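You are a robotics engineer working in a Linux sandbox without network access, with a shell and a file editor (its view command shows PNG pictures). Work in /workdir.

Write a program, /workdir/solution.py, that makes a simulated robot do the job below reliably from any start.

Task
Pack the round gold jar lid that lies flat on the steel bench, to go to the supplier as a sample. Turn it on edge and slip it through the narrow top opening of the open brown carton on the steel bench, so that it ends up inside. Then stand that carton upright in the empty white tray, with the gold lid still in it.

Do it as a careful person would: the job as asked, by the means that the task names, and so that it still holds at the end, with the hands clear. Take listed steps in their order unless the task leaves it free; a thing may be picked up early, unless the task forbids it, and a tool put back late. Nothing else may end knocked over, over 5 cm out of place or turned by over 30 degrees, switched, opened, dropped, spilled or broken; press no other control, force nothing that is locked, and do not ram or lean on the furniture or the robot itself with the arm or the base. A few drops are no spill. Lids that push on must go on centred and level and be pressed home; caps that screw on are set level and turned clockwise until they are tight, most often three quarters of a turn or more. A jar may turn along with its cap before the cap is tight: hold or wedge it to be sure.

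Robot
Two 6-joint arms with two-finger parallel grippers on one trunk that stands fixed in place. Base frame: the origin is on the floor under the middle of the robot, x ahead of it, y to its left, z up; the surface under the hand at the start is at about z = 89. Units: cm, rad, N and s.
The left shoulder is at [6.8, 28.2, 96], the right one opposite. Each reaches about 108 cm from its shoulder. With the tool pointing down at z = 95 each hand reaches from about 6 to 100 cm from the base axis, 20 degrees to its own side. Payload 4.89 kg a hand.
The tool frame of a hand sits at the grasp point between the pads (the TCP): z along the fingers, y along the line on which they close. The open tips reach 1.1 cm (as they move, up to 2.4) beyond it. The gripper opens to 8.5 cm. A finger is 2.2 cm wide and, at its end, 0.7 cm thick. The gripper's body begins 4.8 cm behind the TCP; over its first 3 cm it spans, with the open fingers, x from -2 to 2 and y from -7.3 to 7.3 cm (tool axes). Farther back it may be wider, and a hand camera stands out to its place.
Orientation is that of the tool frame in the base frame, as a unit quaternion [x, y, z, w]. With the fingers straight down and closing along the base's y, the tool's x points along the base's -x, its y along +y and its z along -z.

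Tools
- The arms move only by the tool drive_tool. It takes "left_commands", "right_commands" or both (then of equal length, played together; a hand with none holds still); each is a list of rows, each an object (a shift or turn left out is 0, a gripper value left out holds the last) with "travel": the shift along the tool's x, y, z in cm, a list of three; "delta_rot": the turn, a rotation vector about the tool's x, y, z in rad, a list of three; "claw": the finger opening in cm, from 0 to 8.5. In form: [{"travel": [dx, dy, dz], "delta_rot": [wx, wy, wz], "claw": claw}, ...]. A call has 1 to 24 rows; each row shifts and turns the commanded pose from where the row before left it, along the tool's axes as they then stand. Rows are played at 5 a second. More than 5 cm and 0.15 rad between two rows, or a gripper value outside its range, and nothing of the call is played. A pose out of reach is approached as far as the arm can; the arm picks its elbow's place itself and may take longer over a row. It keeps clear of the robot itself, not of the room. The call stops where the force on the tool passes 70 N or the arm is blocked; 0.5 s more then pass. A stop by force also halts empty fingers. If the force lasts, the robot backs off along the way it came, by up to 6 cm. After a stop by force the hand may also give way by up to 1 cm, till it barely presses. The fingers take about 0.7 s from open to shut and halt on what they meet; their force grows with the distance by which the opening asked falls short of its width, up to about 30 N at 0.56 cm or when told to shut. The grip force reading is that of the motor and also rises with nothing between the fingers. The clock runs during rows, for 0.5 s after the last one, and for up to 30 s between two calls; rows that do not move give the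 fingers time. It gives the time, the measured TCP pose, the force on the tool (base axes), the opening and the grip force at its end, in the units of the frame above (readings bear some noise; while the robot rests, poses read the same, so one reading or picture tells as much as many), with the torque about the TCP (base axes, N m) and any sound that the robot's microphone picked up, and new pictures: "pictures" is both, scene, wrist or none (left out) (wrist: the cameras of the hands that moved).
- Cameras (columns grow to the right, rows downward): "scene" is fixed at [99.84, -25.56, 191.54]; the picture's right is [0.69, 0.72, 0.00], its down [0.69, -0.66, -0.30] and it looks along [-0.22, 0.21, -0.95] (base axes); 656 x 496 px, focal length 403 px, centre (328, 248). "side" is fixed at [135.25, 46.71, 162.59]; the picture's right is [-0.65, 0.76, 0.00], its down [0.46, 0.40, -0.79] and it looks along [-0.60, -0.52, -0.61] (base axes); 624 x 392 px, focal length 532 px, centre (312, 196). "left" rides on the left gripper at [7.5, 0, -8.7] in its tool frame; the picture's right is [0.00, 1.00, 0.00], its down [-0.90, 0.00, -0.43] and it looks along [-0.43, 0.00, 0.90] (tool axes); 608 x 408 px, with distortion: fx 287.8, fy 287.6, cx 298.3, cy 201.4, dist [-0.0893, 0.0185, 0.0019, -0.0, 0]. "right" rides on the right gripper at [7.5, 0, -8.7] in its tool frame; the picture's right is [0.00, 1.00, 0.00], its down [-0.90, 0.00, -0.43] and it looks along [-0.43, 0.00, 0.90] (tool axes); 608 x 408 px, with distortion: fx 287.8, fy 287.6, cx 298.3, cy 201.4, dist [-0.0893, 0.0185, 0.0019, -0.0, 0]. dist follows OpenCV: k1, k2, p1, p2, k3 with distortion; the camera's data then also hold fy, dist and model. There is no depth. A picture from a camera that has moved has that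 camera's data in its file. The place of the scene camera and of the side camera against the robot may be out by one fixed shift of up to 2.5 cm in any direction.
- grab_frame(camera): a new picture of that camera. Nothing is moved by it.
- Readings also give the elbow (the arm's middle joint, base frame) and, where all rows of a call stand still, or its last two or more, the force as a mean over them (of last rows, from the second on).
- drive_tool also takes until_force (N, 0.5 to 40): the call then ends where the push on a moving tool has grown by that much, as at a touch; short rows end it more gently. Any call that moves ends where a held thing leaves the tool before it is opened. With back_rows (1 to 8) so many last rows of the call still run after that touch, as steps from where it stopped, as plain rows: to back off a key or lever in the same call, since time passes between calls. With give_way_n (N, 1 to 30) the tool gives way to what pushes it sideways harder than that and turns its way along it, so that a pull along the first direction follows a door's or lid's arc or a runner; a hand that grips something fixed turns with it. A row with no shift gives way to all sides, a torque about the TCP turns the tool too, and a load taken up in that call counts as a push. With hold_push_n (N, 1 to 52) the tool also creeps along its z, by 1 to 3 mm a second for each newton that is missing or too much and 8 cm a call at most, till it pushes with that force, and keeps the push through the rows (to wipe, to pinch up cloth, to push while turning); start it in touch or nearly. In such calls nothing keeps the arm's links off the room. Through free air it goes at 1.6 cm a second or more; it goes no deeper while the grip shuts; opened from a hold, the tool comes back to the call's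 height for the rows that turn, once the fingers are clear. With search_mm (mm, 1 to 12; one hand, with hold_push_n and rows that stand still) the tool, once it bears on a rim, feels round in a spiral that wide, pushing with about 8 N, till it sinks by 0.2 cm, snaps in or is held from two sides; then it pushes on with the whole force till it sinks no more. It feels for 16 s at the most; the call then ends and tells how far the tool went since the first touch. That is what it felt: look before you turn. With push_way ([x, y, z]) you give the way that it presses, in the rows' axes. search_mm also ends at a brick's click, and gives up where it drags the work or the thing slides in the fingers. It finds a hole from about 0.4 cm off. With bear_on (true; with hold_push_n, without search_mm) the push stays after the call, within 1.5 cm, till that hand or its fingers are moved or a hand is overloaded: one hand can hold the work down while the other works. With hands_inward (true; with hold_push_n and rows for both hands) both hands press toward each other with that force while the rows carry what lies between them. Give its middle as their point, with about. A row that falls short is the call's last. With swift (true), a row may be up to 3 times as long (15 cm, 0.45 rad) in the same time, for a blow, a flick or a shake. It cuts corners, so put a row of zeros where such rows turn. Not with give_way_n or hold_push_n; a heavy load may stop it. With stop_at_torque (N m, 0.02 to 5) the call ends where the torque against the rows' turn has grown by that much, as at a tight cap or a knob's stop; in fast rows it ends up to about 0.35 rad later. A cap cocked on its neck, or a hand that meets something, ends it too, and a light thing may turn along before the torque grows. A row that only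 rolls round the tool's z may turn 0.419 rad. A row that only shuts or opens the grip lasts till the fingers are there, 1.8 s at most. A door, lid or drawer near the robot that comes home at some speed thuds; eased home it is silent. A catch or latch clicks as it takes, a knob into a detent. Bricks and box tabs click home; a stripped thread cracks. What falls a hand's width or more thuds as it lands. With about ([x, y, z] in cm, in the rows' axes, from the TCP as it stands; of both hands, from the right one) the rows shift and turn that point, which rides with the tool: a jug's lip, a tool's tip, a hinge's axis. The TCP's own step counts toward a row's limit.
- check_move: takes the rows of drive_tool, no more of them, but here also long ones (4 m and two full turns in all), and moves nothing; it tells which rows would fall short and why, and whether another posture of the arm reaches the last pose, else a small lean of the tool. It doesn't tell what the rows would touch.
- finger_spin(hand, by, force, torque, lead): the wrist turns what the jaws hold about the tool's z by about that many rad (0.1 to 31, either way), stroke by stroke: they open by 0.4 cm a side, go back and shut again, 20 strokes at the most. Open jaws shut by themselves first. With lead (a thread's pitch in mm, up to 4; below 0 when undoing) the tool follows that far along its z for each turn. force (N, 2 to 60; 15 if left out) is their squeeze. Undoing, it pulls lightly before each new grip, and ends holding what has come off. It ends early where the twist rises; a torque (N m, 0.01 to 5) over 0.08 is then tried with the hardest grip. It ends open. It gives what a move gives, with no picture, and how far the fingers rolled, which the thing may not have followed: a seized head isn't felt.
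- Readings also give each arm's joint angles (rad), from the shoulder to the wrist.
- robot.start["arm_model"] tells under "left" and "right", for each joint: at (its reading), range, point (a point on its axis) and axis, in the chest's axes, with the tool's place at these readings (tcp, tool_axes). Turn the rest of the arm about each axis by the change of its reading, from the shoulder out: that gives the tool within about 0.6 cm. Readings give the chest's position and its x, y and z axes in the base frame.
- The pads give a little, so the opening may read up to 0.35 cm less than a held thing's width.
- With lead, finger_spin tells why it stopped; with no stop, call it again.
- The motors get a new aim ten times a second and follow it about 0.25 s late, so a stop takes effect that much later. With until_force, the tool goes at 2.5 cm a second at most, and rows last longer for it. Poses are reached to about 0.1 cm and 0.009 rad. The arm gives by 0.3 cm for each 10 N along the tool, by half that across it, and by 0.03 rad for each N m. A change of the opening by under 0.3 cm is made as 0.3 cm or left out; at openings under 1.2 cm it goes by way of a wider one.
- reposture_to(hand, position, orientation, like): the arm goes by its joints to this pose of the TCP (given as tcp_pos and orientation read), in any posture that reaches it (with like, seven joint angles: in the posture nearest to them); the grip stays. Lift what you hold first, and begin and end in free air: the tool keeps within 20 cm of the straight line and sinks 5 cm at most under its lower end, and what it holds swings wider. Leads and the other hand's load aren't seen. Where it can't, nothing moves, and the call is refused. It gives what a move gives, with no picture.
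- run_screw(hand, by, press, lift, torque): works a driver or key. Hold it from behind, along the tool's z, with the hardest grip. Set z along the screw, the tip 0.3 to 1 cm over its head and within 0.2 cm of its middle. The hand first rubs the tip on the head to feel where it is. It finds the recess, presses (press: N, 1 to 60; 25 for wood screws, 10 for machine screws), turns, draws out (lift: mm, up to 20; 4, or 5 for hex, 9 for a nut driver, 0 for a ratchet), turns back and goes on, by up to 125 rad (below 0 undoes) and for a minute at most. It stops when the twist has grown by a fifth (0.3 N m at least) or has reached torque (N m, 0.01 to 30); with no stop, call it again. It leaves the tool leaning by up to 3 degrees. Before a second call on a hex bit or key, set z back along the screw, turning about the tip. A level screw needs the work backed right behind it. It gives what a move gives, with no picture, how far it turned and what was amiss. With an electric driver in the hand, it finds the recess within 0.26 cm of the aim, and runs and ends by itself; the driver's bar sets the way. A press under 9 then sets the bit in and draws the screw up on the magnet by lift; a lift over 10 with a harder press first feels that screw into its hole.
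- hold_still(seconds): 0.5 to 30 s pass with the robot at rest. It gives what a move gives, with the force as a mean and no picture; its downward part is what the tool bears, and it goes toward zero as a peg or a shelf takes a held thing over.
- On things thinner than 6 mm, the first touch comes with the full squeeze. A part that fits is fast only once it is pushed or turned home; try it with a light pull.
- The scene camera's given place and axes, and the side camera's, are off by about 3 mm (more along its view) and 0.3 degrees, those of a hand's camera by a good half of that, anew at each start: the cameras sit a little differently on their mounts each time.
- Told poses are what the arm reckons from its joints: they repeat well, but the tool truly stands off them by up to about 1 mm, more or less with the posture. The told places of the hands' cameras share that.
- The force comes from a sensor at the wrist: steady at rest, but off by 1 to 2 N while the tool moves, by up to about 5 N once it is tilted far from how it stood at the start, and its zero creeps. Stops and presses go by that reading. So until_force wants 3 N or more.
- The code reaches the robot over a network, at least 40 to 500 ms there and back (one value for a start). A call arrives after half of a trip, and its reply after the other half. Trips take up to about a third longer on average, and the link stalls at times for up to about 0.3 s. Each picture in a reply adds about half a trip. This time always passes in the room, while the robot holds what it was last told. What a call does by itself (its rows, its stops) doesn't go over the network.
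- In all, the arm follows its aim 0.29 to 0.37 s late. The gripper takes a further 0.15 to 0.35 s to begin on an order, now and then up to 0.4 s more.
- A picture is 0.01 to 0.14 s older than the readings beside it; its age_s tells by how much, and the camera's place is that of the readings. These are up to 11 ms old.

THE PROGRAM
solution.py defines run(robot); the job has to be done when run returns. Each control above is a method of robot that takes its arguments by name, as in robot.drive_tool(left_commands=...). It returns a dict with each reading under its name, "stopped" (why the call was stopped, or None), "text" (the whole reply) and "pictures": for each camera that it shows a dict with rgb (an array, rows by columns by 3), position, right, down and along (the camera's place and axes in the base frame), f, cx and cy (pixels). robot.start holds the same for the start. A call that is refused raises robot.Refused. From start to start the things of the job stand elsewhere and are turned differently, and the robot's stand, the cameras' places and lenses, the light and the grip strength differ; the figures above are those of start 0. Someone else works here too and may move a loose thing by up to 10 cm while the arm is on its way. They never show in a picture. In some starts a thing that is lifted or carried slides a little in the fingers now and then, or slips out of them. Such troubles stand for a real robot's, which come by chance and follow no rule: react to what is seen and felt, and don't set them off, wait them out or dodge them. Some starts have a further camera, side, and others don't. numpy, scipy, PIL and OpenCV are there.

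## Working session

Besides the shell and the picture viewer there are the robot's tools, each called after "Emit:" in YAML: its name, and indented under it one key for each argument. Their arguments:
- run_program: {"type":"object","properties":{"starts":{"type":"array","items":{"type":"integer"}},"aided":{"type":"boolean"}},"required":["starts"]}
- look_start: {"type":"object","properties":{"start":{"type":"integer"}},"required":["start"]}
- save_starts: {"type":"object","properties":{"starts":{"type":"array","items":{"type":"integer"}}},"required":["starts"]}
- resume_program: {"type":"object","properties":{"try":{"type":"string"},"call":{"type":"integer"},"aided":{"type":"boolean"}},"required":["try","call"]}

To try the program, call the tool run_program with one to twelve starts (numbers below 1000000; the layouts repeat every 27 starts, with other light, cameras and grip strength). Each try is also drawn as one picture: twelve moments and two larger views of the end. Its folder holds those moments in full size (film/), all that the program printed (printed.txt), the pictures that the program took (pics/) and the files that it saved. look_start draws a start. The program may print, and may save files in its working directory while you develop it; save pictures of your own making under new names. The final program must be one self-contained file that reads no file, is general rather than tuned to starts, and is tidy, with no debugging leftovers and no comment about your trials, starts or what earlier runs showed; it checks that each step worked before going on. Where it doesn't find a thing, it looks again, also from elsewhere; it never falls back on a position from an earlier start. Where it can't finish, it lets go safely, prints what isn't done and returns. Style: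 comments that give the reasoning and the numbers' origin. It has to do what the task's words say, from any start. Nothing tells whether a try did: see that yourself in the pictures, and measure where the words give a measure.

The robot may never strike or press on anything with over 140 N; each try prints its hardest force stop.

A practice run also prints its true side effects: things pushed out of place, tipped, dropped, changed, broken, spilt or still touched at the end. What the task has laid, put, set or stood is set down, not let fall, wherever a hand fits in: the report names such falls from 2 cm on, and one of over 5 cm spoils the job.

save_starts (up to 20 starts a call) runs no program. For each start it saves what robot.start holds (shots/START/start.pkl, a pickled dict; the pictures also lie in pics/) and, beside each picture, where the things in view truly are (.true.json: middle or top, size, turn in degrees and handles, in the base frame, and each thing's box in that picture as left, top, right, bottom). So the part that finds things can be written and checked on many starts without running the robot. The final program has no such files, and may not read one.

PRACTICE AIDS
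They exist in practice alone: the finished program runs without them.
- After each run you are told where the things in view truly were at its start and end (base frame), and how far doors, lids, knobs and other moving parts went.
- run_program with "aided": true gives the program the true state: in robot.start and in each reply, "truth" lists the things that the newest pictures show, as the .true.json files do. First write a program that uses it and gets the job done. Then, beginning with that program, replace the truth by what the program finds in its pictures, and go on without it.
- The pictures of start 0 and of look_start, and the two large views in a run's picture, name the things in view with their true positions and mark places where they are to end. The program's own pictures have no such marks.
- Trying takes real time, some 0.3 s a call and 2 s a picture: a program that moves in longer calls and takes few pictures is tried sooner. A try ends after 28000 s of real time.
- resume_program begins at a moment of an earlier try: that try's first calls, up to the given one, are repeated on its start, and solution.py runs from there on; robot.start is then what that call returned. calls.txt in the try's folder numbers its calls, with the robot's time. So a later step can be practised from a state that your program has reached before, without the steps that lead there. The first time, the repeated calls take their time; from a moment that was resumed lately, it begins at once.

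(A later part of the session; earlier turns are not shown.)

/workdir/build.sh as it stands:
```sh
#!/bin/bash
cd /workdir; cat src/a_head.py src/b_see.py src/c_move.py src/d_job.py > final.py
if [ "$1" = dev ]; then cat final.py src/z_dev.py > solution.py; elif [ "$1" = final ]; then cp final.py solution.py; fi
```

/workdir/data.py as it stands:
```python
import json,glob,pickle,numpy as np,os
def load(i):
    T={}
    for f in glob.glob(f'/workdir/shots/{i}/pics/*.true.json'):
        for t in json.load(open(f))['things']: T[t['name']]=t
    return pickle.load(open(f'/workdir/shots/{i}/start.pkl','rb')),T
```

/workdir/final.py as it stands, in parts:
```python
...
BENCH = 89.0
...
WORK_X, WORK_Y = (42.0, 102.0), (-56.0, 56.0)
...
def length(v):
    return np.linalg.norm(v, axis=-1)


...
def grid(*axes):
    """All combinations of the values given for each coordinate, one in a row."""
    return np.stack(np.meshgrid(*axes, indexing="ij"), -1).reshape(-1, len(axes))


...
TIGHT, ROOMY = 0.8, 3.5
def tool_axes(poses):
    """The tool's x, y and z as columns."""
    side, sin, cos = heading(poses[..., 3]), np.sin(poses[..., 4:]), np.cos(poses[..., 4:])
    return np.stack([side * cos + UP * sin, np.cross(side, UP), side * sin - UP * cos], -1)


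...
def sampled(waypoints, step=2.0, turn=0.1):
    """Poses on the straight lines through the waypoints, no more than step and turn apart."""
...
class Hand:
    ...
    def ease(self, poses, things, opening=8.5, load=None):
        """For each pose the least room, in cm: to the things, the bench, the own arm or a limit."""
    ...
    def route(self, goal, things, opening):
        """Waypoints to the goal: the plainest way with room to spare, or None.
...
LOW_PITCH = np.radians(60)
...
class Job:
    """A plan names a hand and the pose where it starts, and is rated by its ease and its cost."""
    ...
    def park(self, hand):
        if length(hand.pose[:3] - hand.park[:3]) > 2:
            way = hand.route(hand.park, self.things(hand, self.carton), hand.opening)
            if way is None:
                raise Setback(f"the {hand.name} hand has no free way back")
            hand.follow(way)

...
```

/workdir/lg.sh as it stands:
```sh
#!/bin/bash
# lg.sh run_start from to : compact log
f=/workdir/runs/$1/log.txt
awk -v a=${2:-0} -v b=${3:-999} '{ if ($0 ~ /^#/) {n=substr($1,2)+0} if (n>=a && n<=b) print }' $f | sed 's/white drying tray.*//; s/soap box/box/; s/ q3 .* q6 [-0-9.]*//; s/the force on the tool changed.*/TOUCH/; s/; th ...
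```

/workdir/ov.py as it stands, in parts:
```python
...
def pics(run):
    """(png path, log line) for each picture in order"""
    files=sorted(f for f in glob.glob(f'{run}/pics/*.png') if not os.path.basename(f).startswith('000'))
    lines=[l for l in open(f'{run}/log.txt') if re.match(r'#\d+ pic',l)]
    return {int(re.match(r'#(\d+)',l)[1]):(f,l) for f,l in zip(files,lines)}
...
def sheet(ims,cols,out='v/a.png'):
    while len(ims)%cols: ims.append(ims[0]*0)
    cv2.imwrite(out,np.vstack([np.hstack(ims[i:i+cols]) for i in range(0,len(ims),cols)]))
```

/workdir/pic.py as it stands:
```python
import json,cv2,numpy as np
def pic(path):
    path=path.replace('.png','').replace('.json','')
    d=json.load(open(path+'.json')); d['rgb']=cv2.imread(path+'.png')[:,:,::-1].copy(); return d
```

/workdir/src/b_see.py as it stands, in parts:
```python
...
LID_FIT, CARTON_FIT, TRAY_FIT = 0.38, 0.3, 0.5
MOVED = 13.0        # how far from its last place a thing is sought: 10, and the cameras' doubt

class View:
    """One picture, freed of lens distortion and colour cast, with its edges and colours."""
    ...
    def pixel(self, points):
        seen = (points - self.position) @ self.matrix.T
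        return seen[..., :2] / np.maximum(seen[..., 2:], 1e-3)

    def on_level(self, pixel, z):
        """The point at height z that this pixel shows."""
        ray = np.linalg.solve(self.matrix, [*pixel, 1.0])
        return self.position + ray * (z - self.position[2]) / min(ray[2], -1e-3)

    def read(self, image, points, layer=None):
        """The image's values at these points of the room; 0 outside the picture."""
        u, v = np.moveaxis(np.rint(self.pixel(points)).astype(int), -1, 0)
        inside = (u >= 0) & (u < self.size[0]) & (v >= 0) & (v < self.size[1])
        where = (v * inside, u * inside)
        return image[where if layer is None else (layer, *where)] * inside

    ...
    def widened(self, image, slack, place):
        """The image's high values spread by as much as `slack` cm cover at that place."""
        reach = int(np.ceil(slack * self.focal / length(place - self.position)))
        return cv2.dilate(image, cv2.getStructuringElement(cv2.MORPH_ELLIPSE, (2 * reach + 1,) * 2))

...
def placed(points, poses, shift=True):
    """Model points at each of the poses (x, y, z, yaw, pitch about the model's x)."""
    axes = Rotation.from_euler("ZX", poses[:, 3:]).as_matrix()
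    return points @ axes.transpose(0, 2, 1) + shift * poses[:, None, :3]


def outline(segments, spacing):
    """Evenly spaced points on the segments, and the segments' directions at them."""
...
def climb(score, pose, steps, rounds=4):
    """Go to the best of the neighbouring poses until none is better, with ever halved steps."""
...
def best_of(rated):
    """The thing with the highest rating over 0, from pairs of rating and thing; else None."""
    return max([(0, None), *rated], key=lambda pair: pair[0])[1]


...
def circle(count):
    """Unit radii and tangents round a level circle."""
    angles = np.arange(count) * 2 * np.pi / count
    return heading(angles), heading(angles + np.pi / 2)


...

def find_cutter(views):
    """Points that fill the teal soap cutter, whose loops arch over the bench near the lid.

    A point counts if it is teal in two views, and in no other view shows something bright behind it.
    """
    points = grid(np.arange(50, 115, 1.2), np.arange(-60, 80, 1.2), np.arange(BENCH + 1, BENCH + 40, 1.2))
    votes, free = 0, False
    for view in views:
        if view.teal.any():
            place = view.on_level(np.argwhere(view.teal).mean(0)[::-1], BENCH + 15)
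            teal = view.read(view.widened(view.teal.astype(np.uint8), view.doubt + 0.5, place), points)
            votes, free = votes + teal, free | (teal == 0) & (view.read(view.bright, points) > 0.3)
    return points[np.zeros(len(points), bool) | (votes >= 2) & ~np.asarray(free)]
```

View /workdir/v/a.png

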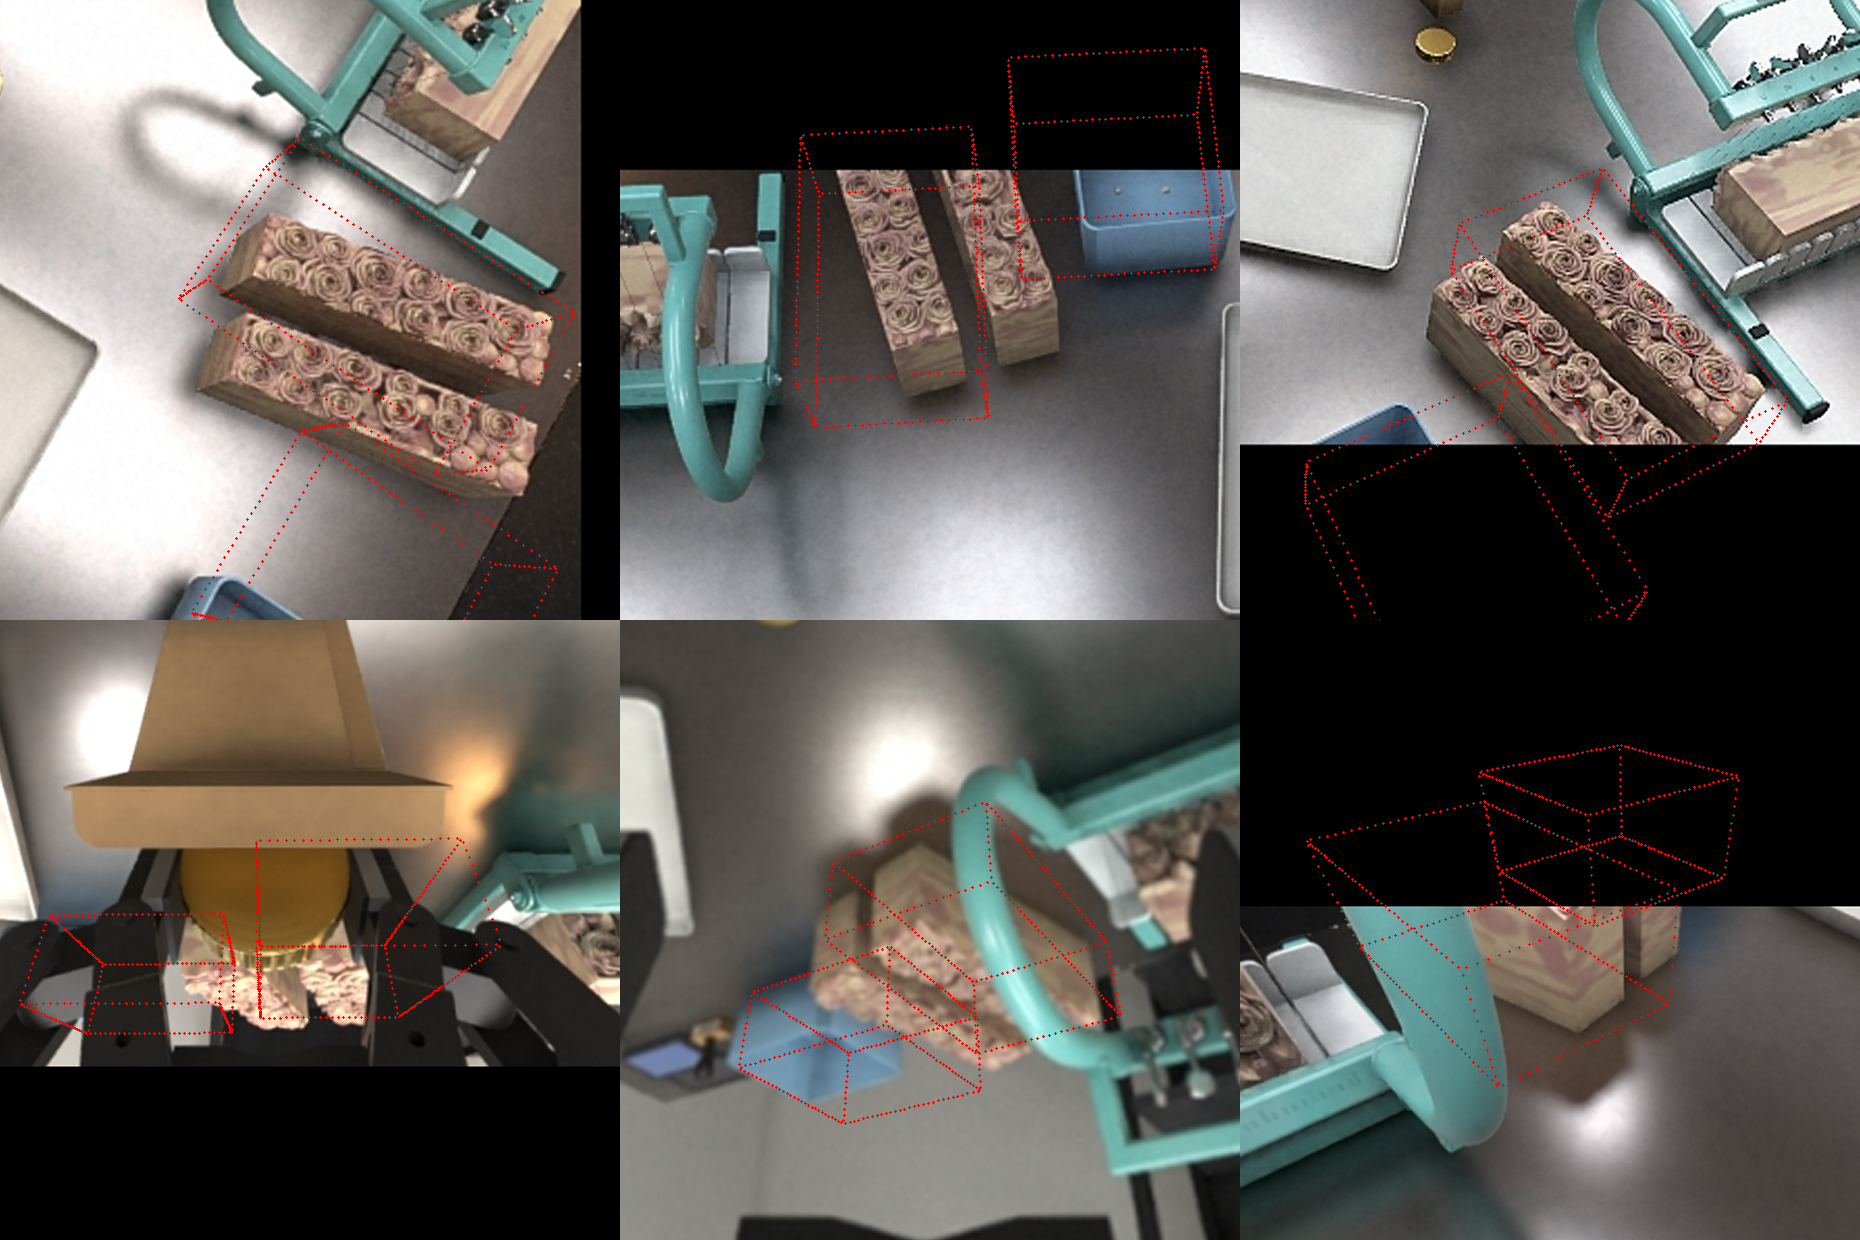

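```bash
cd /workdir && python3 - <<'EOF'
s=open('src/b_see.py').read()
i=s.index('def find_cutter(views):')
s=s[:i]+'''class Cutter:
    """The teal soap cutter, whose raised frame overhangs the bench near the lid.

    Its axes start on the bench under the middle of its hinge. Two arches of 2.3 cm tube, 34 apart,
    bulge towards the robot; they are joined by the hinge, the wires' bar and the handle.
    """

    ARCH = [(0, 4.1), (-7, 6.7), (-12.5, 9.3), (-15.5, 14), (-15.8, 19), (-13.5, 23), (-8, 25), (4.5, 22.2)]
    FRAME = outline([[(a[0], y, a[1]), (b[0], y, b[1])]
                     for a, b in [*zip(ARCH, ARCH[1:]), ((-1.5, 25), (0, 30))] for y in (-17, 17)]
                    + [[(x, -17, z), (x, 17, z)] for x, z in ((0, 4.1), (4, 23), (0, 30))], 1.2)[0]
    # Its bed and the soap loaves to its right, 9 high, begin at the hinge's line.
    BLOCK = grid(np.arange(-2, 16, 2.5), np.arange(-52, 21, 2.5), np.arange(0, 11, 2.5))
    SKIN = np.vstack([(FRAME[:, None] + 1.3 * np.vstack([np.eye(3), -np.eye(3)])).reshape(-1, 3), BLOCK])


def find_cutter(views):
    """Points on the cutter and on what lies beside it, or None."""
    spots = grid(np.arange(WORK_X[0], WORK_X[1] + 20, 1.5), np.arange(-75, 75, 1.5), [BENCH], [0], [0])
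    found = []
    for view in views:
        if view.teal.any():
            place = view.on_level(np.argwhere(view.teal).mean(0)[::-1], BENCH + 15)
            wide = view.widened(view.teal.astype(np.uint8), 0.5, place)
            rough = view.read(wide, placed(Cutter.FRAME[::3], spots)).mean(1)
            # Blurred, the mask is highest on the tubes' middle lines.
            soft = cv2.GaussianBlur(view.teal.astype(np.float32), (0, 0), 2)
            pose, fit = climb(lambda poses: view.read(soft, placed(Cutter.FRAME, poses)).mean(1),
                              spots[rough.argmax()], (0.8, 0.8, 0, 0.02, 0), 3)
            found.append(((fit > CUTTER_FIT) * (fit - 0.08 * view.doubt), placed(Cutter.SKIN, pose[None])[0]))
    return best_of(found)
'''
s=s.replace('''MOVED = 13.0 ''','''CUTTER_FIT = 0.35   # the share of its frame that has to show teal; fingers may hide a third
MOVED = 13.0 ''')
open('src/b_see.py','w').write(s)
EOF
./build.sh; cat > t16.py <<'EOF'
from ov import *
import pickle, final, time
PIV=pickle.load(open('piv.pkl','rb'))
_c=final.climb; L=[]
def c(*a): r=_c(*a); L.append(r); return r
final.climb=c
for run in sorted(glob.glob('runs/009*')+glob.glob('runs/01[0125]*')):
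    k=int(run.split('start')[1])%27; P=pics(run); o=[]
    ns=[n for n in sorted(P)][:4]
    for n in ns:
        f,l=P[n]; cam=l.split()[2]
        if n>ns[0]+3: break
        L.clear(); t=time.time(); final.find_cutter([View(pic(f))])
        if L: o.append(f"{cam[:2]} f{L[0][1]:.2f} e{length((L[0][0][:3]-PIV[k])[:2]):.1f} y{L[0][0][3]:.2f}")
    print(run[5:],PIV[k][:2].astype(int),' | '.join(o))
print(time.time()-t)
EOF
python3 t16.py
```

```text
009_start108 [105  50] sc f0.15 e34.1 y-0.04 | le f0.73 e1.4 y0.01 | ri f0.08 e9.7 y0.16 | si f0.54 e0.2 y0.01
009_start110 [95 45] sc f0.10 e34.5 y-0.03 | le f0.80 e1.2 y0.03 | ri f0.13 e13.2 y-0.04 | si f0.07 e34.5 y0.00
009_start111 [105  55] sc f0.34 e0.4 y-0.01 | le f0.56 e1.5 y-0.01 | ri f0.03 e10.6 y0.07 | si f0.29 e34.0 y-0.01
009_start113 [100  50] sc f0.74 e0.2 y-0.01 | le f0.77 e1.1 y0.04 | ri f0.02 e15.3 y-0.01 | si f0.81 e1.5 y0.01
009_start114 [100  50] sc f0.16 e33.4 y0.04 | le f0.70 e1.2 y0.04 | ri f0.03 e9.2 y0.10 | si f0.17 e35.0 y0.02
009_start115 [105  50] sc f0.60 e0.9 y0.01 | le f0.64 e2.4 y-0.01 | ri f0.06 e9.3 y0.07 | si f0.09 e35.2 y-0.02
009_start116 [95 50] sc f0.58 e0.6 y0.00 | le f0.77 e1.1 y0.00 | ri f0.11 e10.6 y-0.07 | si f0.06 e35.0 y0.01
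009_start117 [100  55] sc f0.29 e34.6 y0.01 | le f0.61 e1.1 y0.01 | ri f0.00 e49.9 y0.00 | si f0.78 e0.4 y-0.01
009_start118 [105  50] sc f0.54 e1.0 y-0.01 | le f0.56 e1.2 y-0.01 | ri f0.07 e10.5 y0.06 | si f0.17 e33.3 y0.01
009_start121 [100  50] sc f0.68 e1.8 y0.04 | le f0.77 e1.2 y0.01 | ri f0.02 e10.2 y0.01 | si f0.11 e23.4 y0.10
009_start129 [105  50] sc f0.14 e36.3 y-0.05 | le f0.71 e1.0 y0.01 | ri f0.04 e10.7 y0.18 | si f0.18 e34.2 y0.02
009_start134 [100  45] sc f0.66 e0.6 y0.01 | le f0.81 e0.9 y0.01 | ri f0.04 e9.4 y0.03 | si f0.16 e35.2 y0.02
010_start111 [105  55] sc f0.34 e0.4 y-0.01 | ri f0.03 e9.8 y0.04 | le f0.56 e1.5 y-0.01 | si f0.29 e34.0 y-0.01
010_start112 [100  45] sc f0.32 e1.1 y0.00 | ri f0.05 e8.9 y0.04 | le f0.74 e2.1 y-0.03 | si f0.79 e0.9 y0.01
010_start117 [100  55] sc f0.29 e34.6 y0.01 | ri f0.01 e49.0 y0.02 | le f0.61 e1.0 y0.01 | si f0.78 e0.4 y-0.01
010_start118 [105  50] sc f0.54 e1.0 y-0.01 | ri f0.07 e10.0 y0.11 | le f0.62 e1.2 y0.00 | si f0.17 e33.3 y0.01
011_start200 [105  45] ri f0.11 e7.4 y0.13 | le f0.73 e1.8 y-0.02 | si f0.67 e0.6 y0.01
011_start201 [105  45] sc f0.43 e0.9 y0.02 | ri f0.13 e8.3 y-0.02 | le f0.75 e0.7 y0.02 | si f0.25 e33.8 y0.00
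011_start202 [100  50] sc f0.02 e34.8 y0.04 | ri f0.02 e20.4 y-0.02 | le f0.75 e1.6 y0.01 | si f0.84 e0.8 y-0.01
011_start203 [95 50] sc f0.49 e1.3 y0.01 | ri f0.21 e7.4 y-0.12 | le f0.76 e1.4 y0.01 | si f0.06 e35.7 y0.00
011_start204 [100  50] sc f0.17 e32.5 y0.02 | ri f0.03 e17.2 y-0.04 | le f0.78 e1.0 y0.00 | si f0.12 e35.0 y-0.10
011_start205 [95 45] sc f0.26 e28.9 y0.03 | ri f0.21 e12.1 y-0.12 | le f0.77 e4.7 y0.04 | si f0.79 e4.4 y-0.01
011_start206 [95 55] sc f0.68 e0.2 y0.01 | ri f0.18 e7.3 y-0.11 | le f0.63 e1.2 y0.02 | si f0.14 e34.8 y0.02
011_start207 [100  50] sc f0.80 e0.6 y-0.01 | ri f0.02 e10.6 y0.04 | le f0.76 e0.9 y0.01 | si f0.16 e34.2 y0.00
011_start208 [100  45] sc f0.32 e0.3 y0.01 | ri f0.09 e8.7 y0.16 | le f0.77 e1.3 y-0.01
011_start209 [100  55] sc f0.67 e0.7 y0.03 | ri f0.03 e17.7 y-0.02 | le f0.58 e1.0 y-0.01 | si f0.08 e35.5 y0.03
011_start210 [105  50] sc f0.08 e36.1 y-0.03 | ri f0.04 e10.2 y0.04 | le f0.71 e1.2 y0.04 | si f0.69 e0.2 y0.01
011_start211 [95 50] sc f0.30 e33.5 y0.07 | ri f0.19 e8.6 y-0.12 | le f0.74 e1.1 y0.02 | si f0.25 e33.6 y-0.02
012_start212 [95 55] sc f0.68 e0.6 y0.00 | ri f0.18 e8.8 y-0.12 | le f0.65 e0.9 y0.03 | si f0.10 e36.6 y-0.08
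012_start213 [95 50] sc f0.64 e0.5 y-0.01 | ri f0.14 e9.2 y-0.09 | le f0.76 e0.9 y0.00 | si f0.19 e33.1 y0.04
012_start214 [105  50] sc f0.37 e0.4 y0.01 | ri f0.04 e10.5 y0.15 | le f0.71 e1.5 y0.01 | si f0.80 e1.5 y0.03
012_start215 [100  45] sc f0.03 e35.2 y0.01 | ri f0.05 e10.5 y0.03 | le f0.77 e1.7 y-0.01 | si f0.66 e1.1 y0.02
012_start217 [100  55] sc f0.74 e0.7 y0.01 | ri f0.01 e16.3 y-0.01 | le f0.61 e1.6 y0.01 | si f0.10 e35.7 y0.01
012_start219 [105  55] sc f0.32 e1.5 y0.02 | ri f0.02 e10.4 y-0.04 | le f0.57 e1.8 y-0.01 | si f0.12 e33.8 y-0.02
012_start221 [100  50] sc f0.56 e1.8 y-0.03 | ri f0.03 e8.8 y0.05 | le f0.73 e1.8 y0.00 | si f0.80 e0.9 y0.00
012_start223 [105  50] ri f0.05 e9.6 y0.04 | le f0.73 e2.0 y-0.01
015_start212 [95 55] sc f0.68 e0.6 y0.00 | ri f0.17 e8.3 y-0.15 | le f0.64 e1.2 y0.03 | si f0.10 e36.6 y-0.08
015_start213 [95 50] sc f0.64 e0.5 y-0.01 | ri f0.14 e10.6 y-0.07 | le f0.74 e0.9 y0.02 | si f0.19 e35.2 y-0.08
015_start216 [105  50] sc f0.83 e0.6 y0.00 | ri f0.06 e8.7 y0.14 | le f0.69 e1.1 y0.02 | si f0.03 e2.0 y-0.03
015_start219 [105  55] sc f0.32 e1.5 y0.02 | ri f0.02 e10.9 y-0.01 | le f0.57 e1.5 y0.00 | si f0.12 e33.8 y-0.02
015_start221 [100  50] sc f0.56 e1.8 y-0.03 | ri f0.02 e8.9 y0.00 | le f0.73 e1.5 y0.00 | si f0.80 e0.9 y0.00
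015_start223 [105  50] ri f0.06 e9.7 y0.14 | le f0.73 e1.8 y0.01
0.10286259651184082
```

```bash
cd /workdir && cat > t17.py <<'EOF'
from ov import *
import pickle
PIV=pickle.load(open('piv.pkl','rb')); PIV[16]=np.array([95,50,89.])
V=[]
for run in sorted(glob.glob('runs/009*')+glob.glob('runs/01[012]*')):
    k=int(run.split('start')[1])%27; P=pics(run)
    for n in sorted(P)[:4]:
        if P[n][1].split()[2]=='left': V.append((View(pic(P[n][0])),k)); break
for name,sig,yaw in (('b2',2,.02),('b2 noyaw',2,0),('b4',4,0),('b6',6,0),('b6y',6,.02),('b9',9,0)):
    E=[];F=[]
    for v,k in V:
        soft=cv2.GaussianBlur(v.teal.astype(np.float32),(0,0),sig)
        pose,fit=climb(lambda poses: v.read(soft, placed(Cutter.FRAME, poses)).mean(1), np.array([*PIV[k]+(1,-1,0),0,0]),(0.8,0.8,0,yaw,0),3)
        E.append(pose[:2]-PIV[k][:2]); F.append(fit)
    E=np.array(E); print(name,E.mean(0).round(2),E.std(0).round(2),length(E).max().round(2),np.min(F).round(2))
ims=[]
for v,k in V[:6]:
    im=np.dstack([(v.bright*255).astype(np.uint8)]*3); im[v.teal]=(120,120,0)
    for q in v.pixel(Cutter.FRAME+PIV[k]): cv2.circle(im,tuple(np.rint(q).astype(int).tolist()),1,(0,0,255),-1)
    ims.append(im)
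sheet(ims,3)
EOF
python3 t17.py
```

```text
b2 [-1.29 -0.15] [0.36 0.28] 2.21 0.55
b2 noyaw [-1.34 -0.22] [0.41 0.34] 2.4 0.55
b4 [-1.24 -0.17] [0.3  0.26] 2.0 0.49
b6 [-1.26 -0.18] [0.3  0.25] 2.0 0.43
b6y [-1.27 -0.15] [0.27 0.2 ] 1.81 0.43
b9 [-1.28 -0.2 ] [0.35 0.27] 2.01 0.36
```

View /workdir/v/a.png

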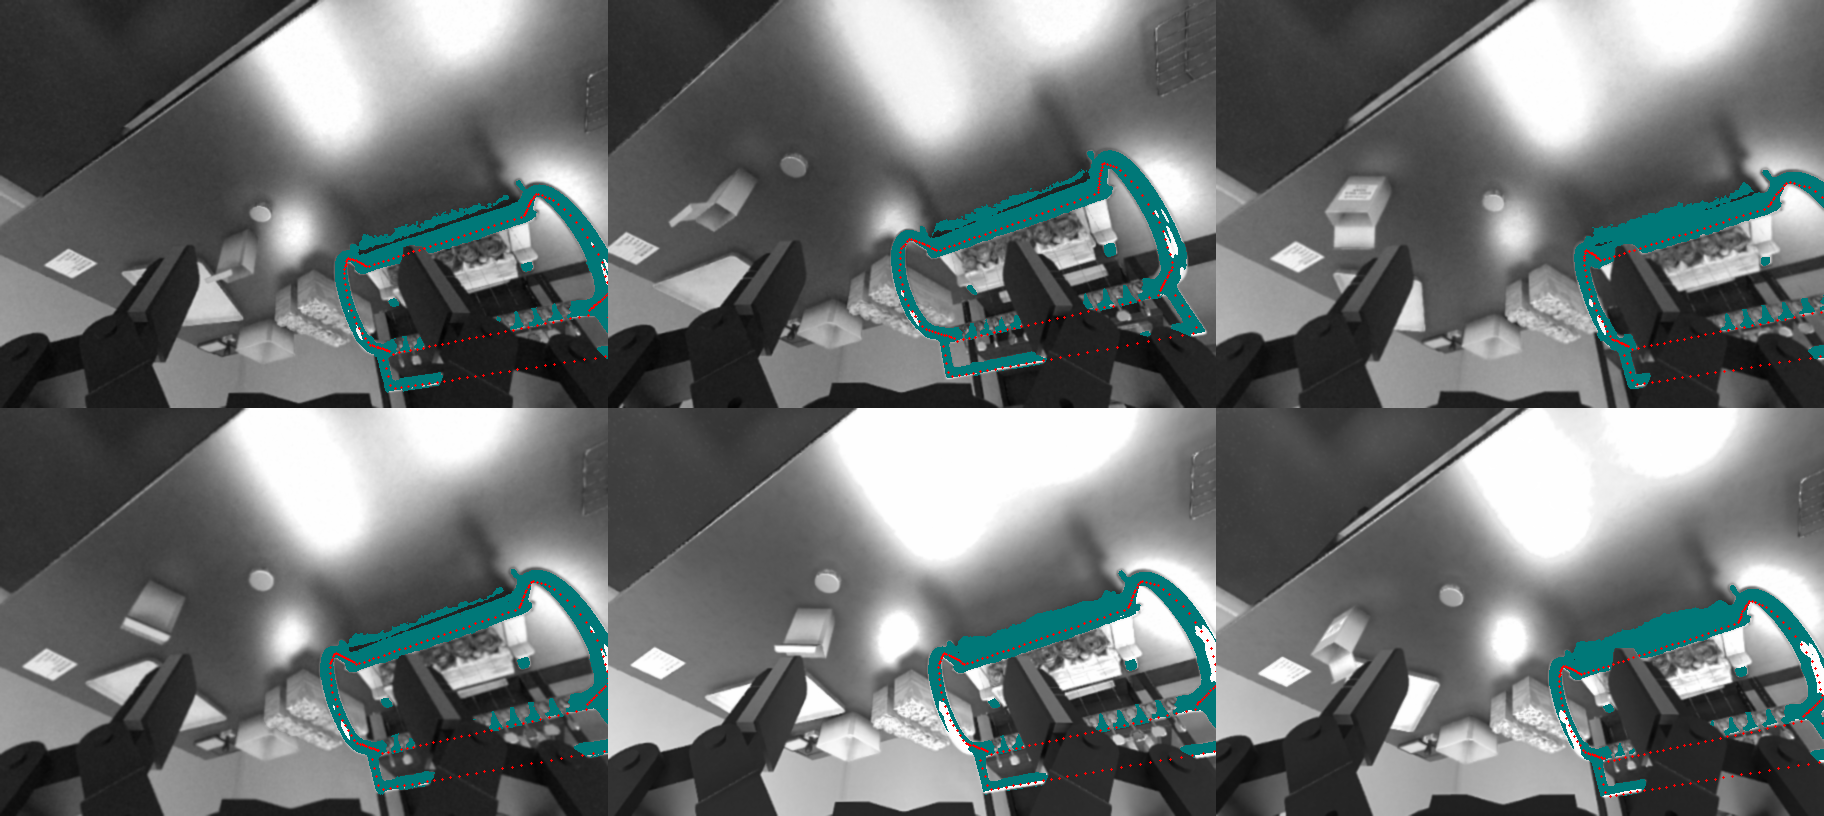

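```bash
cd /workdir && sed -i 's/((0, 4.1), (4, 23), (0, 30))/((0, 2), (3.3, 22), (0, 29.3))/; s/((-1.5, 25), (0, 30))/((-1.5, 25), (0, 29.3))/; s/^CUTTER_FIT = 0.35  /CUTTER_FIT = 0.4   /; s/astype(np.float32), (0, 0), 2)/astype(np.float32), (0, 0), 3)/' src/b_see.py && ./build.sh && sed -i "s/(('b2',2,.02),.*):/(('b2',2,.02),('b3',3,.02),('b4',4,.02)):/" t17.py && python3 t17.py && sed -i 's/^PIV=pickle.load(open(.piv.pkl.,.rb.))$/&; PIV[16]=np.array([95,50,89.])/' t16.py && python3 t16.py | python3 -c "
import sys,re
T=[];Fa=[]
for l in sys.stdin:
    for c,f,e in re.findall(r'(\w\w) f(\S+) e(\S+)',l): (T if float(e)<4 else Fa).append((float(f),c,float(e)))
print('left',min(t for t in T if t[1]=='le'),max(t[2] for t in T if t[1]=='le')); print('false',sorted(Fa)[-4:]); print('fixed err',max(t[2] for t in T if t[0]>.4))"
```

```text
b2 [-0.5  -0.18] [0.34 0.27] 1.34 0.56
b3 [-0.38 -0.19] [0.33 0.22] 1.34 0.54
b4 [-0.29 -0.19] [0.34 0.2 ] 1.34 0.51
left (0.54, 'le', 0.9) 1.3
false [(0.28, 'sc', 34.0), (0.28, 'sc', 34.0), (0.28, 'si', 34.0), (0.28, 'si', 34.0)]
fixed err 2.7
```

```bash
cd /workdir && ./lg.sh 015_start212 0 200 | grep -v find_tray | grep -B14 -A6 SETBACK | cut -c1-170; cat t_plan2.py; cat t_cov.py
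```

```text
#9 t12.8 left n3 p[54.54, 23.17, 108.18] o8.53 g0.1 F[-0.7, -0.6, -0.1]   
#10 pic left lid: [65.0, 28.5, 89.7] y-90.0 t0 box: [52.7, 29.0, 94.0] y-151.0 t0 
    find_carton [52.82, 28.97, 99.0] y-150 f0.55 gold 0.00 err [0.12, -0.03]
@@ shake before take_flat_lid
>> take the lid 26 ('left', 'yaw 0.8', 'foot [53.0, 11.8, 89.0]', 'turn 0.0', 'pitch 0.0', 'ease 2.4')
#11 t17.8 left n14 p[56.75, 16.48, 108.23] o7.04 g0.1 F[-5.0, -6.6, -0.1]   SHORT: time: 17.8
left_tcp_pos: [56.75, 16.48, 108.23]
left_orientation: [0.791, 0.375, 0.436, -0.208]
left_wrist_force: [-5.0, -6.6, -0.1]
left_moment: [0.41, -0.34, 0.07]
left_opening: 7.04
left_grasp_force: 0.1
left_joint angles: [0.59, 0.229, 0.0, 1.813, 2.19, 2.573, -1.749]
left_elbow: [13.62, 36.09, 
!! SETBACK the left hand did not arrive: out of reach
#12 pic scene lid: [65.0, 28.5, 89.7] y-90.0 t0 box: [52.7, 29.0, 94.0] y-151.0 t0 
    find_carton [52.95, 28.89, 99.0] y-151 f0.52 gold 0.00 err [0.25, -0.11]
#13 t22.8 left n17 p[54.05, 45.05, 127.87] o7.04 g0.0 F[-0.6, -2.1, -1.3]   
#14 pic scene lid: [65.0, 28.5, 89.7] y-90.0 t0 box: [52.7, 29.0, 94.0] y-151.0 t0 
#15 pic right lid: [65.0, 28.5, 89.7] y-90.0 t0 box: [52.7, 29.0, 94.0] y-151.0 t0 
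#16 pic left lid: [65.0, 28.5, 89.7] y-90.0 t0 box: [52.7, 29.0, 94.0] y-151.0 t0 
from t_plan import *
for i in range(27):
    j,s=job_for(i); t0=time.time(); o=f'{i:2d} '
    P=j.lid_plans(j.carton); t1=time.time()
    if P:
        p=P[0]; h=p.hand; w=h.route(p.start,j.things(h,j.carton),7)
        o+=f'{h.name} n{len(P)} yaw {np.degrees(wrapped(p.yaw)):.0f} back {length(p.foot-j.lid):.0f} turn {p.turn} pitch {p.pitch} e{p.ease:.1f} way {None if w is None else len(w)} '
        put(h,tip_pose(p.foot,6.4,p.yaw+p.turn,p.pitch)); h.load=lid_load(None,np.array([0,0,.2])); D=j.drop_plans(h,j.carton,[p.pitch]); w=h.route(D[0].start,j.things(h,j.carton),4.7); h.load=None
        o+=f'drop side {D[0].side} e{D[0].ease:.1f} way {None if w is None else (len(w),len(sampled(w,2.5,.12)),round(w[:,2].max()))} '; put(h,h.park)
    else: o+='NO PICK '
    t2=time.time(); C=j.tray_plans(j.carton)
    if C: c=C[0]; o+=f'| {c.hand.name} {c.side} {c.lean} depth {j.tray.depth_inside(c.goal[:3]):.1f} turn {np.degrees(c.goal[3]-c.start[3]):.0f} e{c.ease:.1f}'
    else: o+='| NO CARRY'
    print(o,round(t1-t0,1),round(time.time()-t2,1))
from t_plan import *
from multiprocessing import Pool
def do(i):
    j,s=job_for(i); rng=np.random.default_rng(i); l0=j.lid.copy(); R=[]
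    card=j.cutter[:,0].min()
    edge=load(i)[1].get('batch card',{'centre':[64]})['centre'][0]-14
    while len(R)<14:
        p=l0+(j.carton.mouth-l0)*rng.uniform(0,.9)+rng.normal(0,9,3); p[2]=89
        if p[0]<edge+1 or cKDTree(j.carton.skin()).query(p+UP)[0]<2.5 or abs(j.tray.depth_inside(p))<2.8 or cKDTree(j.cutter).query(p+UP*1.5)[0]<2.5: continue
        p[2]=floor_at(p,j.tray); j.lid=p
        if j.lid_plans(j.carton): R.append((i,*p[:2].round(),'ok')); continue
        top=max(h.ease(np.array([tip_pose(p,.2,y,pt) for y in np.radians(range(0,360,15)) for pt in (0,.4,-.4)]),j.things(h,j.carton),6).max() for h in j.hands)
        j.move_carton=lambda plans:None
        try: j.shift_carton(j.lid_plans); r='shift'
        except Setback: r='FAIL'
        R.append((i,*p[:2].round(),r+(' tray' if p[2]>89 else '')+(' top' if top>.8 else ' notop')))
    return R
if __name__=='__main__':
    R=sum(Pool(2).map(do,range(27)),[])
    import collections; print(collections.Counter(r[3] for r in R)); print([(r[0],int(r[1]),int(r[2])) for r in R if 'FAIL' in r[3]])
```

```bash
cd /workdir && grep -n -A3 "^#11" runs/015_start212/log.txt | head -5; sed -n 10,16p runs/015_start212/calls.txt | cut -c1-700; cat t_plan.py; ls runs/015_start212/film; grep -h -c SHORT runs/01[0125]*/log.txt | tr '\n' ' '
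```

```text
23:#11 t17.8 left n14 p[56.75, 16.48, 108.23] o7.04 g0.1 F[-5.0, -6.6, -0.1] q3 1.813 q6 -1.749   SHORT: time: 17.8
24-left_tcp_pos: [56.75, 16.48, 108.23]
25-left_orientation: [0.791, 0.375, 0.436, -0.208]
26-left_wrist_force: [-5.0, -6.6, -0.1]
10 13.1 s grab_frame
11 17.8 s drive_tool
12 18.1 s grab_frame
13 22.8 s drive_tool
14 23.0 s grab_frame
15 23.5 s grab_frame
16 24.1 s grab_frame
import sys,time
from final import *
from data import load
import lib
class Fake:
    def __init__(s,st): s.start=st
cut=np.load('cutter.npy')
def job_for(i):
    s,T=load(i); j=Job(Fake(s))
    j.lid=np.r_[T['lid']['centre'][:2],89.]
    b=T['soap box']; j.carton=Carton([*b['centre'][:2],89+CARTON_HEIGHT,np.radians(b['yaw']),0])
    t=T['white drying tray']; j.tray=Tray([*t['top'][:2],91.1,np.radians(t['yaw']),0])
    card=next((load(k)[1]['batch card']['centre'] for k in (i,i+27) if k<39 and 'batch card' in load(k)[1]),None)
    j.cutter=cut+[card[0],card[1]+36,0] if card else cut+[64,0,0]
    for h in j.hands: put(h,h.park)
    return j,s
def put(h,p):
    h.reply=dict(h.reply); h.reply[h.name+'_tcp_pos']=p[:3]; h.reply[h.name+'_orientation']=Rotation.from_matrix(tool_axes(p)).as_quat()
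if __name__=='__main__':
  j,s=job_for(0)
  for h in j.hands:
    A=lib.Arm(s,h.name)
    for p in (h.park,np.array([70,10,100,-1.4,1.05]),np.array([70,10,100,1.4,1.05]),np.array([75,0,105,2.5,-.4])):
        q=A.ik(p[:3],tool_axes(p))
        if q is None: continue
        pts=A.fk(q)[2]; m,st,roll=h.links(p[None])
        print(h.name,np.round(q,2),round(roll[0],2),np.round(m[0,0]-pts[2],1),np.round(m[0,6]-pts[3],1),np.round(m[0,8]-pts[4],1),h.ease(p[None],j.things(h)).round(1))
  for i in range(27):
    j,s=job_for(i); t0=time.time(); o=f'{i:2d} '
    P=j.pick_plans(j.carton)
    if P:
        h,above,yaw=P[0]; g=pick_poses(j.lid,yaw)[1]; w=h.route(h.park,above,j.things(h),7)
        o+=f'{h.name} n{len(P)} yaw {np.degrees(wrapped(yaw)):.0f} e{h.ease(sampled([above,g]),j.things(h),7).min():.1f} way {None if w is None else len(w)} '
        put(h,raised(g,7)); h.load=[(*LID_IN_HAND,2.4)]; D=j.drop_plans(h,j.carton); w=h.route(h.pose,D[0][1],j.things(h),4.7); h.load=[]
        o+=f'drop n{len(D)} {D[0][2:]} way {None if w is None else (len(w),len(sampled(w,3.5,.12)),round(w[:,2].max()))} '; put(h,h.park)
    else: o+='NO PICK '
    t1=time.time(); C=j.tray_plans(j.carton)
    if C: h,a,side,lean,goal=C[0]; o+=f'| {h.name} n{len(C)} {side} {lean} depth {j.tray.depth_inside(goal[:3]):.1f} turn {np.degrees(goal[3]-a[3]):.0f} e{h.ease(np.array([a,goal,drawn_back(goal,8)]),j.things(h,False,False)).min():.1f}'
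    else: o+='| NO CARRY'
    print(o,round(t1-t0,1),round(time.time()-t1,1))
00_0s.png
01_11s.png
02_23s.png
03_40s.png
04_46s.png
05_61s.png
06_73s.png
07_90s.png
08_101s.png
09_113s.png
10_129s.png
11_131s.png
0 0 0 0 0 0 0 0 0 0 0 1 0 0 0 0 0 1 0 1 0 0 0 0 1 0 0 0 0 1 
```

```bash
cd /workdir && grep -l SHORT runs/01[0125]*/log.txt; for f in $(grep -l SHORT runs/01[012]*/log.txt); do grep -B3 -A11 SHORT $f | cut -c1-200 | grep -v "^left_\(tcp\|orient\|wrist\|open\|grasp\)"; echo; done; grep -l check_move runs/*/solution.py | head
```

```text
runs/011_start207/log.txt
runs/012_start213/log.txt
runs/012_start215/log.txt
runs/015_start212/log.txt
runs/015_start223/log.txt
#13 t25.2 left n3 p[69.71, 24.06, 93.22] o7.06 g0.0 F[0.6, -0.2, 2.1] q3 1.663 q6 -1.696   
#14 pic left lid: [70.0, 25.2, 89.7] y-90.0 t0 soap box: [56.3, 32.2, 94.0] y-7.0 t0 white drying tray: [88.3, -20.1, 89.4] y42.0 tNone
    find_lid [70.1, 25.05, 89.0] err [0.1, -0.15] 0.0s
#15 t27.8 left n4 p[69.58, 24.06, 92.27] o7.06 g0.0 F[0.8, -0.8, 1.4] q3 1.674 q6 -1.712   SHORT: time: 27.8
left_moment: [-0.13, 0.09, 0.19]
left_joint angles: [0.387, 0.646, 0.0, 1.674, 2.436, 2.609, -1.712]
left_elbow: [29.39, 31.7, 13
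#16 t30.9 left n11 p[69.6, 24.16, 90.8] o7.06 g0.5 F[1.2, 0.2, 2.5] q3 1.677 q6 -1.698  stopped in row 11 (left hand): the force on the tool changed by as much as was asked; the commanded pose now lie
#17 t32.1 left n1 p[69.61, 24.15, 90.89] o7.06 g0.0 F[1.3, -0.2, 1.9] q3 1.677 q6 -1.698   
#18 t35.1 left n3 p[69.65, 24.11, 91.07] o4.64 g39.6 F[0.6, 1.0, 5.4] q3 1.676 q6 -1.695   

    find_lid None 0.0s
!! SETBACK things are not where they should be to take the lid
#13 t22.6 left n3 p[62.44, 13.36, 99.2] o8.53 g0.2 F[-2.9, -0.8, -1.4] q3 0.447 q6 -0.265   
#14 t24.3 left n4 p[62.38, 13.39, 105.61] o8.53 g0.1 F[-3.4, -0.8, -1.4] q3 0.035 q6 -0.265   SHORT: time: 24.3
left_moment: [0.27, -0.08, -0.35]
left_joint angles: [0.415, 1.176, 0.0, 0.035, 0.229, 1.997, -0.265]
left_elbow: [41.62, 25.5
#15 t27.7 left n11 p[53.93, 44.92, 128.02] o8.53 g0.1 F[0.5, 0.2, 0.1] q3 1.44 q6 -1.009   
#16 pic scene lid: [65.0, 23.5, 89.7] y-90.0 t0 soap box: [48.6, 20.6, 94.0] y-136.0 t0 white drying tray: [84.7, -31.3, 89.4] y-3.0 tNone
#17 pic right lid: [65.0, 23.5, 89.7] y-90.0 t0 soap box: [48.6, 20.6, 94.0] y-136.0 t0 white drying tray: [84.7, -31.3, 89.4] y-3.0 tNone

    find_carton [67.87, -15.35, 99.0] y-177 f0.57 b1.00 gold 0.00 err [-0.03, 0.15] 0.4s
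@@ shake before take_flat_lid
>> take the lid 21 ('right', 'yaw 5.7', 'foot [72.7, 8.2, 89.0]', 'turn -0.7', 'pitch 0.0', 'ease 2.5')
#29 t51.0 right n8 p[73.27, 7.36, 99.24] o7.04 g0.1 F[-2.5, 4.6, 1.2] q3 1.117 q6 -2.087   SHORT: time: 51.0
left_moment: [-0.04, 0.14, -0.05]
left_joint angles: [-0.482, -0.166, 0.0, 1.435, 1.426, 1.314, -1.009]
left_elbow: [0.09, 38.1, 
#30 pic right lid: [74.3, 15.0, 89.7] y-90.0 t0 soap box: [67.9, -15.5, 94.0] y-177.0 t0 white drying tray: [98.5, -38.0, 89.4] y-89.0 tNone
    find_lid None 0.0s
!! SETBACK things are not where they should be to take the lid

runs/003_start7/solution.py
```

```bash
cd /workdir && grep -n -B3 -A6 check_move runs/003_start7/solution.py | head -50; ls runs/003_start7; grep -i -A4 "check\|short" runs/003_start7/printed.txt runs/003_start7/log.txt 2>/dev/null | cut -c1-600 | head -40; cat runs/013*/solution.py | tail -30
```

```text
45-    el=np.radians(35)
46-    Rp=frame(az(0)*np.cos(el)-UP*np.sin(el),UP)
47-    b.go('left',lid+[0,0,15],D)
48:    r=robot.check_move(left_commands=b.rows('left',lid+[0,0,10],Rp,n=1)); print(r)
49-    b.go('left',lid+[0,0,10],Rp); b.pic('left')
50-    b.go('left',lid+[-0.3,0,1.0],Rp,step=2,until_force=6); b.pic('left');b.pic('side'); print(b.last['text'])
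51-    b.claw('left',4.2); b.pic('left')
52-    b.go('left',lid+[0,0,20],Rp); b.pic('left')
53-    R2=Rp@Rot.from_rotvec([0,np.pi/2,0]).as_matrix()
54-    if R2[2,2]>0: R2=Rp@Rot.from_rotvec([0,-np.pi/2,0]).as_matrix()
calls.txt
film
film.png
pics
printed.txt
solution.py
runs/003_start7/printed.txt:{'stopped': None, 'text': 'left hand would fall short: row 1 (row 1: joint 6 at its end (1 is at the shoulder); short by 0.3 cm and 0.175 rad; another posture of the arm reaches the last pose)', 'left hand would fall short': 'row 1 (row 1: joint 6 at its end (1 is at the shoulder); short by 0.3 cm and 0.175 rad; another posture of the arm reaches the last pose)', 'truth': [{'name': 'lid', 'centre': [71.2, 20.0, 89.7], 'size': [4.7, 4.7, 1.5], 'yaw': -90.0, 'tilt': 0, 'foot_top_z': [89.0, 90.5]}, {'name': 'box', 'top': [65.1, -3.2, 89.4], 'size': [6.8, 3.3], 'yaw': -
runs/003_start7/printed.txt-left go [71.2 20.  99.7] err [-0.01  0.13  0.29] 0.1822 F [0.8, -0.4, -2.5] open 8.52 0.0 q [0.14, 0.393, 0.0, 2.03, 3.381, 1.604, 3.06] None t 12.1
runs/003_start7/printed.txt-left go [70.9 20.  90.7] err [0.36 0.22 8.36] 0.1744 F [0.6, -0.8, -1.4] open 8.52 0.0 q [0.141, 0.414, 0.0, 2.035, 3.405, 1.611, 3.065] None t 13.6
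runs/003_start7/printed.txt-time: 13.6
runs/003_start7/printed.txt-left_tcp_pos: [71.26, 20.22, 99.06]
--
runs/003_start7/printed.txt:left hand out of reach, approached as far as the arm can: row 1 (row 1: joint 6 at its end (1 is at the shoulder); short by 0.9 cm and 0.035 rad)
runs/003_start7/printed.txt-right_tcp_pos: [50.42, -24.35, 116.01]
runs/003_start7/printed.txt-right_orientation: [-0.001, 1.0, 0.0, 0.0]
runs/003_start7/printed.txt-right_wrist_force: [-0.1, 0.1, -0.3]
runs/003_start7/printed.txt-right_moment: [-0.01, -0.01, -0.01]


def run(robot):
    job = Job(robot)
    while job.setbacks < 8:
        try:
            job.clear_hands()
            job.survey()
            job.work()
            job.survey()
            if not job.in_tray():
                raise Setback("the carton is not in the tray")
            print("Done: the lid is in the carton, which stands in the tray.")
            return
        except (Setback, robot.Refused) as trouble:
            job.setbacks += 1
            print("Setback:", trouble)
    try:
        job.clear_hands()
        for hand in job.hands:
            job.park(hand)
    except (Setback, robot.Refused) as trouble:
        print("The hands could not be cleared:", trouble)
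    print("Not done:", "" if job.packed else "the lid is not in the carton, and",
          "the carton does not stand in the tray.")
def run(robot):
    h = Hand(robot, "left")
    def lid(r): print([ (t['centre'], t.get('tilt')) for t in r['truth'] if t['name']=='lid'], r['left_tcp_pos'], r['left_opening'], r['time'])
    h.reply = r = robot.drive_tool(left_commands=[{"claw": 5.7}]*3, pictures="wrist"); lid(r)
    lid(robot.grab_frame(camera="left"))
```

```bash
cd /workdir && python3 -c "
from data import load
s,T=load(0)
for n in ('left','right'):
    m=s['arm_model'][n]; print(n); [print(' ',k,m[k]) for k in m]
"
```

```text
left
  at [-0.05585, 0.01274, 0.0, 1.4858, 1.49854, 1.57167, -0.0555]
  range [[-2.96706, 2.96706], [-1.65806, 1.95477], [0.0, 0.0], [0.03491, 2.86234], [-1.15192, 4.76475], [-2.96706, 2.96706], [-3.05433, 3.05433]]
  point [[6.0, 42.0, 0.0], [6.77, 28.22, 0.0], [6.77, 28.22, 0.0], [6.58, 41.33, 42.5], [45.62, 43.51, 45.32], [46.33, 30.83, 45.32], [56.31, 31.4, 35.32]]
  axis [[0.0, 0.0, -1.0], [-0.0557, 0.9984, 0.0], [0.0, 0.0, 0.0], [-0.0557, 0.9984, 0.0], [0.0557, -0.9984, 0.0], [0.9984, 0.0557, -0.0001], [0.0001, -0.0009, 1.0]]
  slides [False, False, False, False, False, False, False]
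  tcp [56.31, 31.41, 21.12]
  tool_axes [[-1.0, -0.0003, 0.0001], [-0.0003, 1.0, 0.0009], [-0.0001, 0.0009, -1.0]]
right
  at [0.23073, 0.06196, 0.0, 1.51809, 1.57917, 1.57062, 0.23056]
  range [[-2.96706, 2.96706], [-1.65806, 1.95477], [0.0, 0.0], [0.03491, 2.86234], [-1.15192, 4.76475], [-2.96706, 2.96706], [-3.05433, 3.05433]]
  point [[6.0, -42.0, 0.0], [2.84, -28.57, 0.0], [2.84, -28.57, 0.0], [8.4, -40.72, 42.42], [46.56, -31.75, 42.06], [43.65, -19.39, 42.06], [53.38, -17.1, 32.05]]
  axis [[0.0, 0.0, 1.0], [-0.2288, 0.9735, 0.0], [0.0, 0.0, 0.0], [-0.2288, 0.9735, 0.0], [0.2288, -0.9735, 0.0], [-0.9735, -0.2288, 0.0008], [-0.0008, -0.0001, -1.0]]
  slides [False, False, False, False, False, False, False]
  tcp [53.37, -17.1, 17.85]
  tool_axes [[-1.0, -0.0003, 0.0008], [-0.0003, 1.0, -0.0001], [-0.0008, -0.0001, -1.0]]
```

```bash
cd /workdir && ./build.sh && cp final.py solution.py && cat >> solution.py <<'EOF'

def run(robot):
    import pickle
    job = Job(robot); rng = np.random.default_rng(1); out = []
    for h in job.hands: job.park(h)
    far = cKDTree(np.array([[500., 0, 0]]))
    while len(out) < 700:
        h = job.hands[int(rng.random() < .3)]; sg = np.sign(h.base[1])
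        pitch = rng.choice([LOW_PITCH] * 5 + [0, .44, -.44, -.52, .26])
        goal = np.array([rng.uniform(50, 88), sg * rng.uniform(-15, 40), rng.choice([91.1, 94, 99.2, 108]), rng.uniform(-np.pi, np.pi), pitch])
        things = job.things(h, None)
        if h.ease(goal[None], things, 7).min() < TIGHT: continue
        way = h.route(goal, things, 7)
        if way is None: continue
        poses = sampled(way, 4.5, .13)
        if len(poses) > 25: poses = poses[np.unique(np.r_[np.linspace(0, len(poses) - 1, 25).round().astype(int)])]
        rows, place, axes = [], h.pose[:3], h.axes
        for pose in poses[1:]:
            rows.append({"travel": ((pose[:3] - place) @ axes).tolist(), "delta_rot": Rotation.from_matrix(axes.T @ tool_axes(pose)).as_rotvec().tolist()})
            place, axes = pose[:3], tool_axes(pose)
        rows[0]["claw"] = 7
        try: r = robot.check_move(**{h.name + "_commands": rows}); r.pop('truth', None)
        except robot.Refused as e: r = {'text': 'REFUSED ' + str(e)}
        out.append((h.name, poses, r))
    pickle.dump(out, open('chk.pkl', 'wb'))
    print(sum('short' in o[2]['text'] for o in out), out[0][2])
EOF
```

```text
(no output)
```

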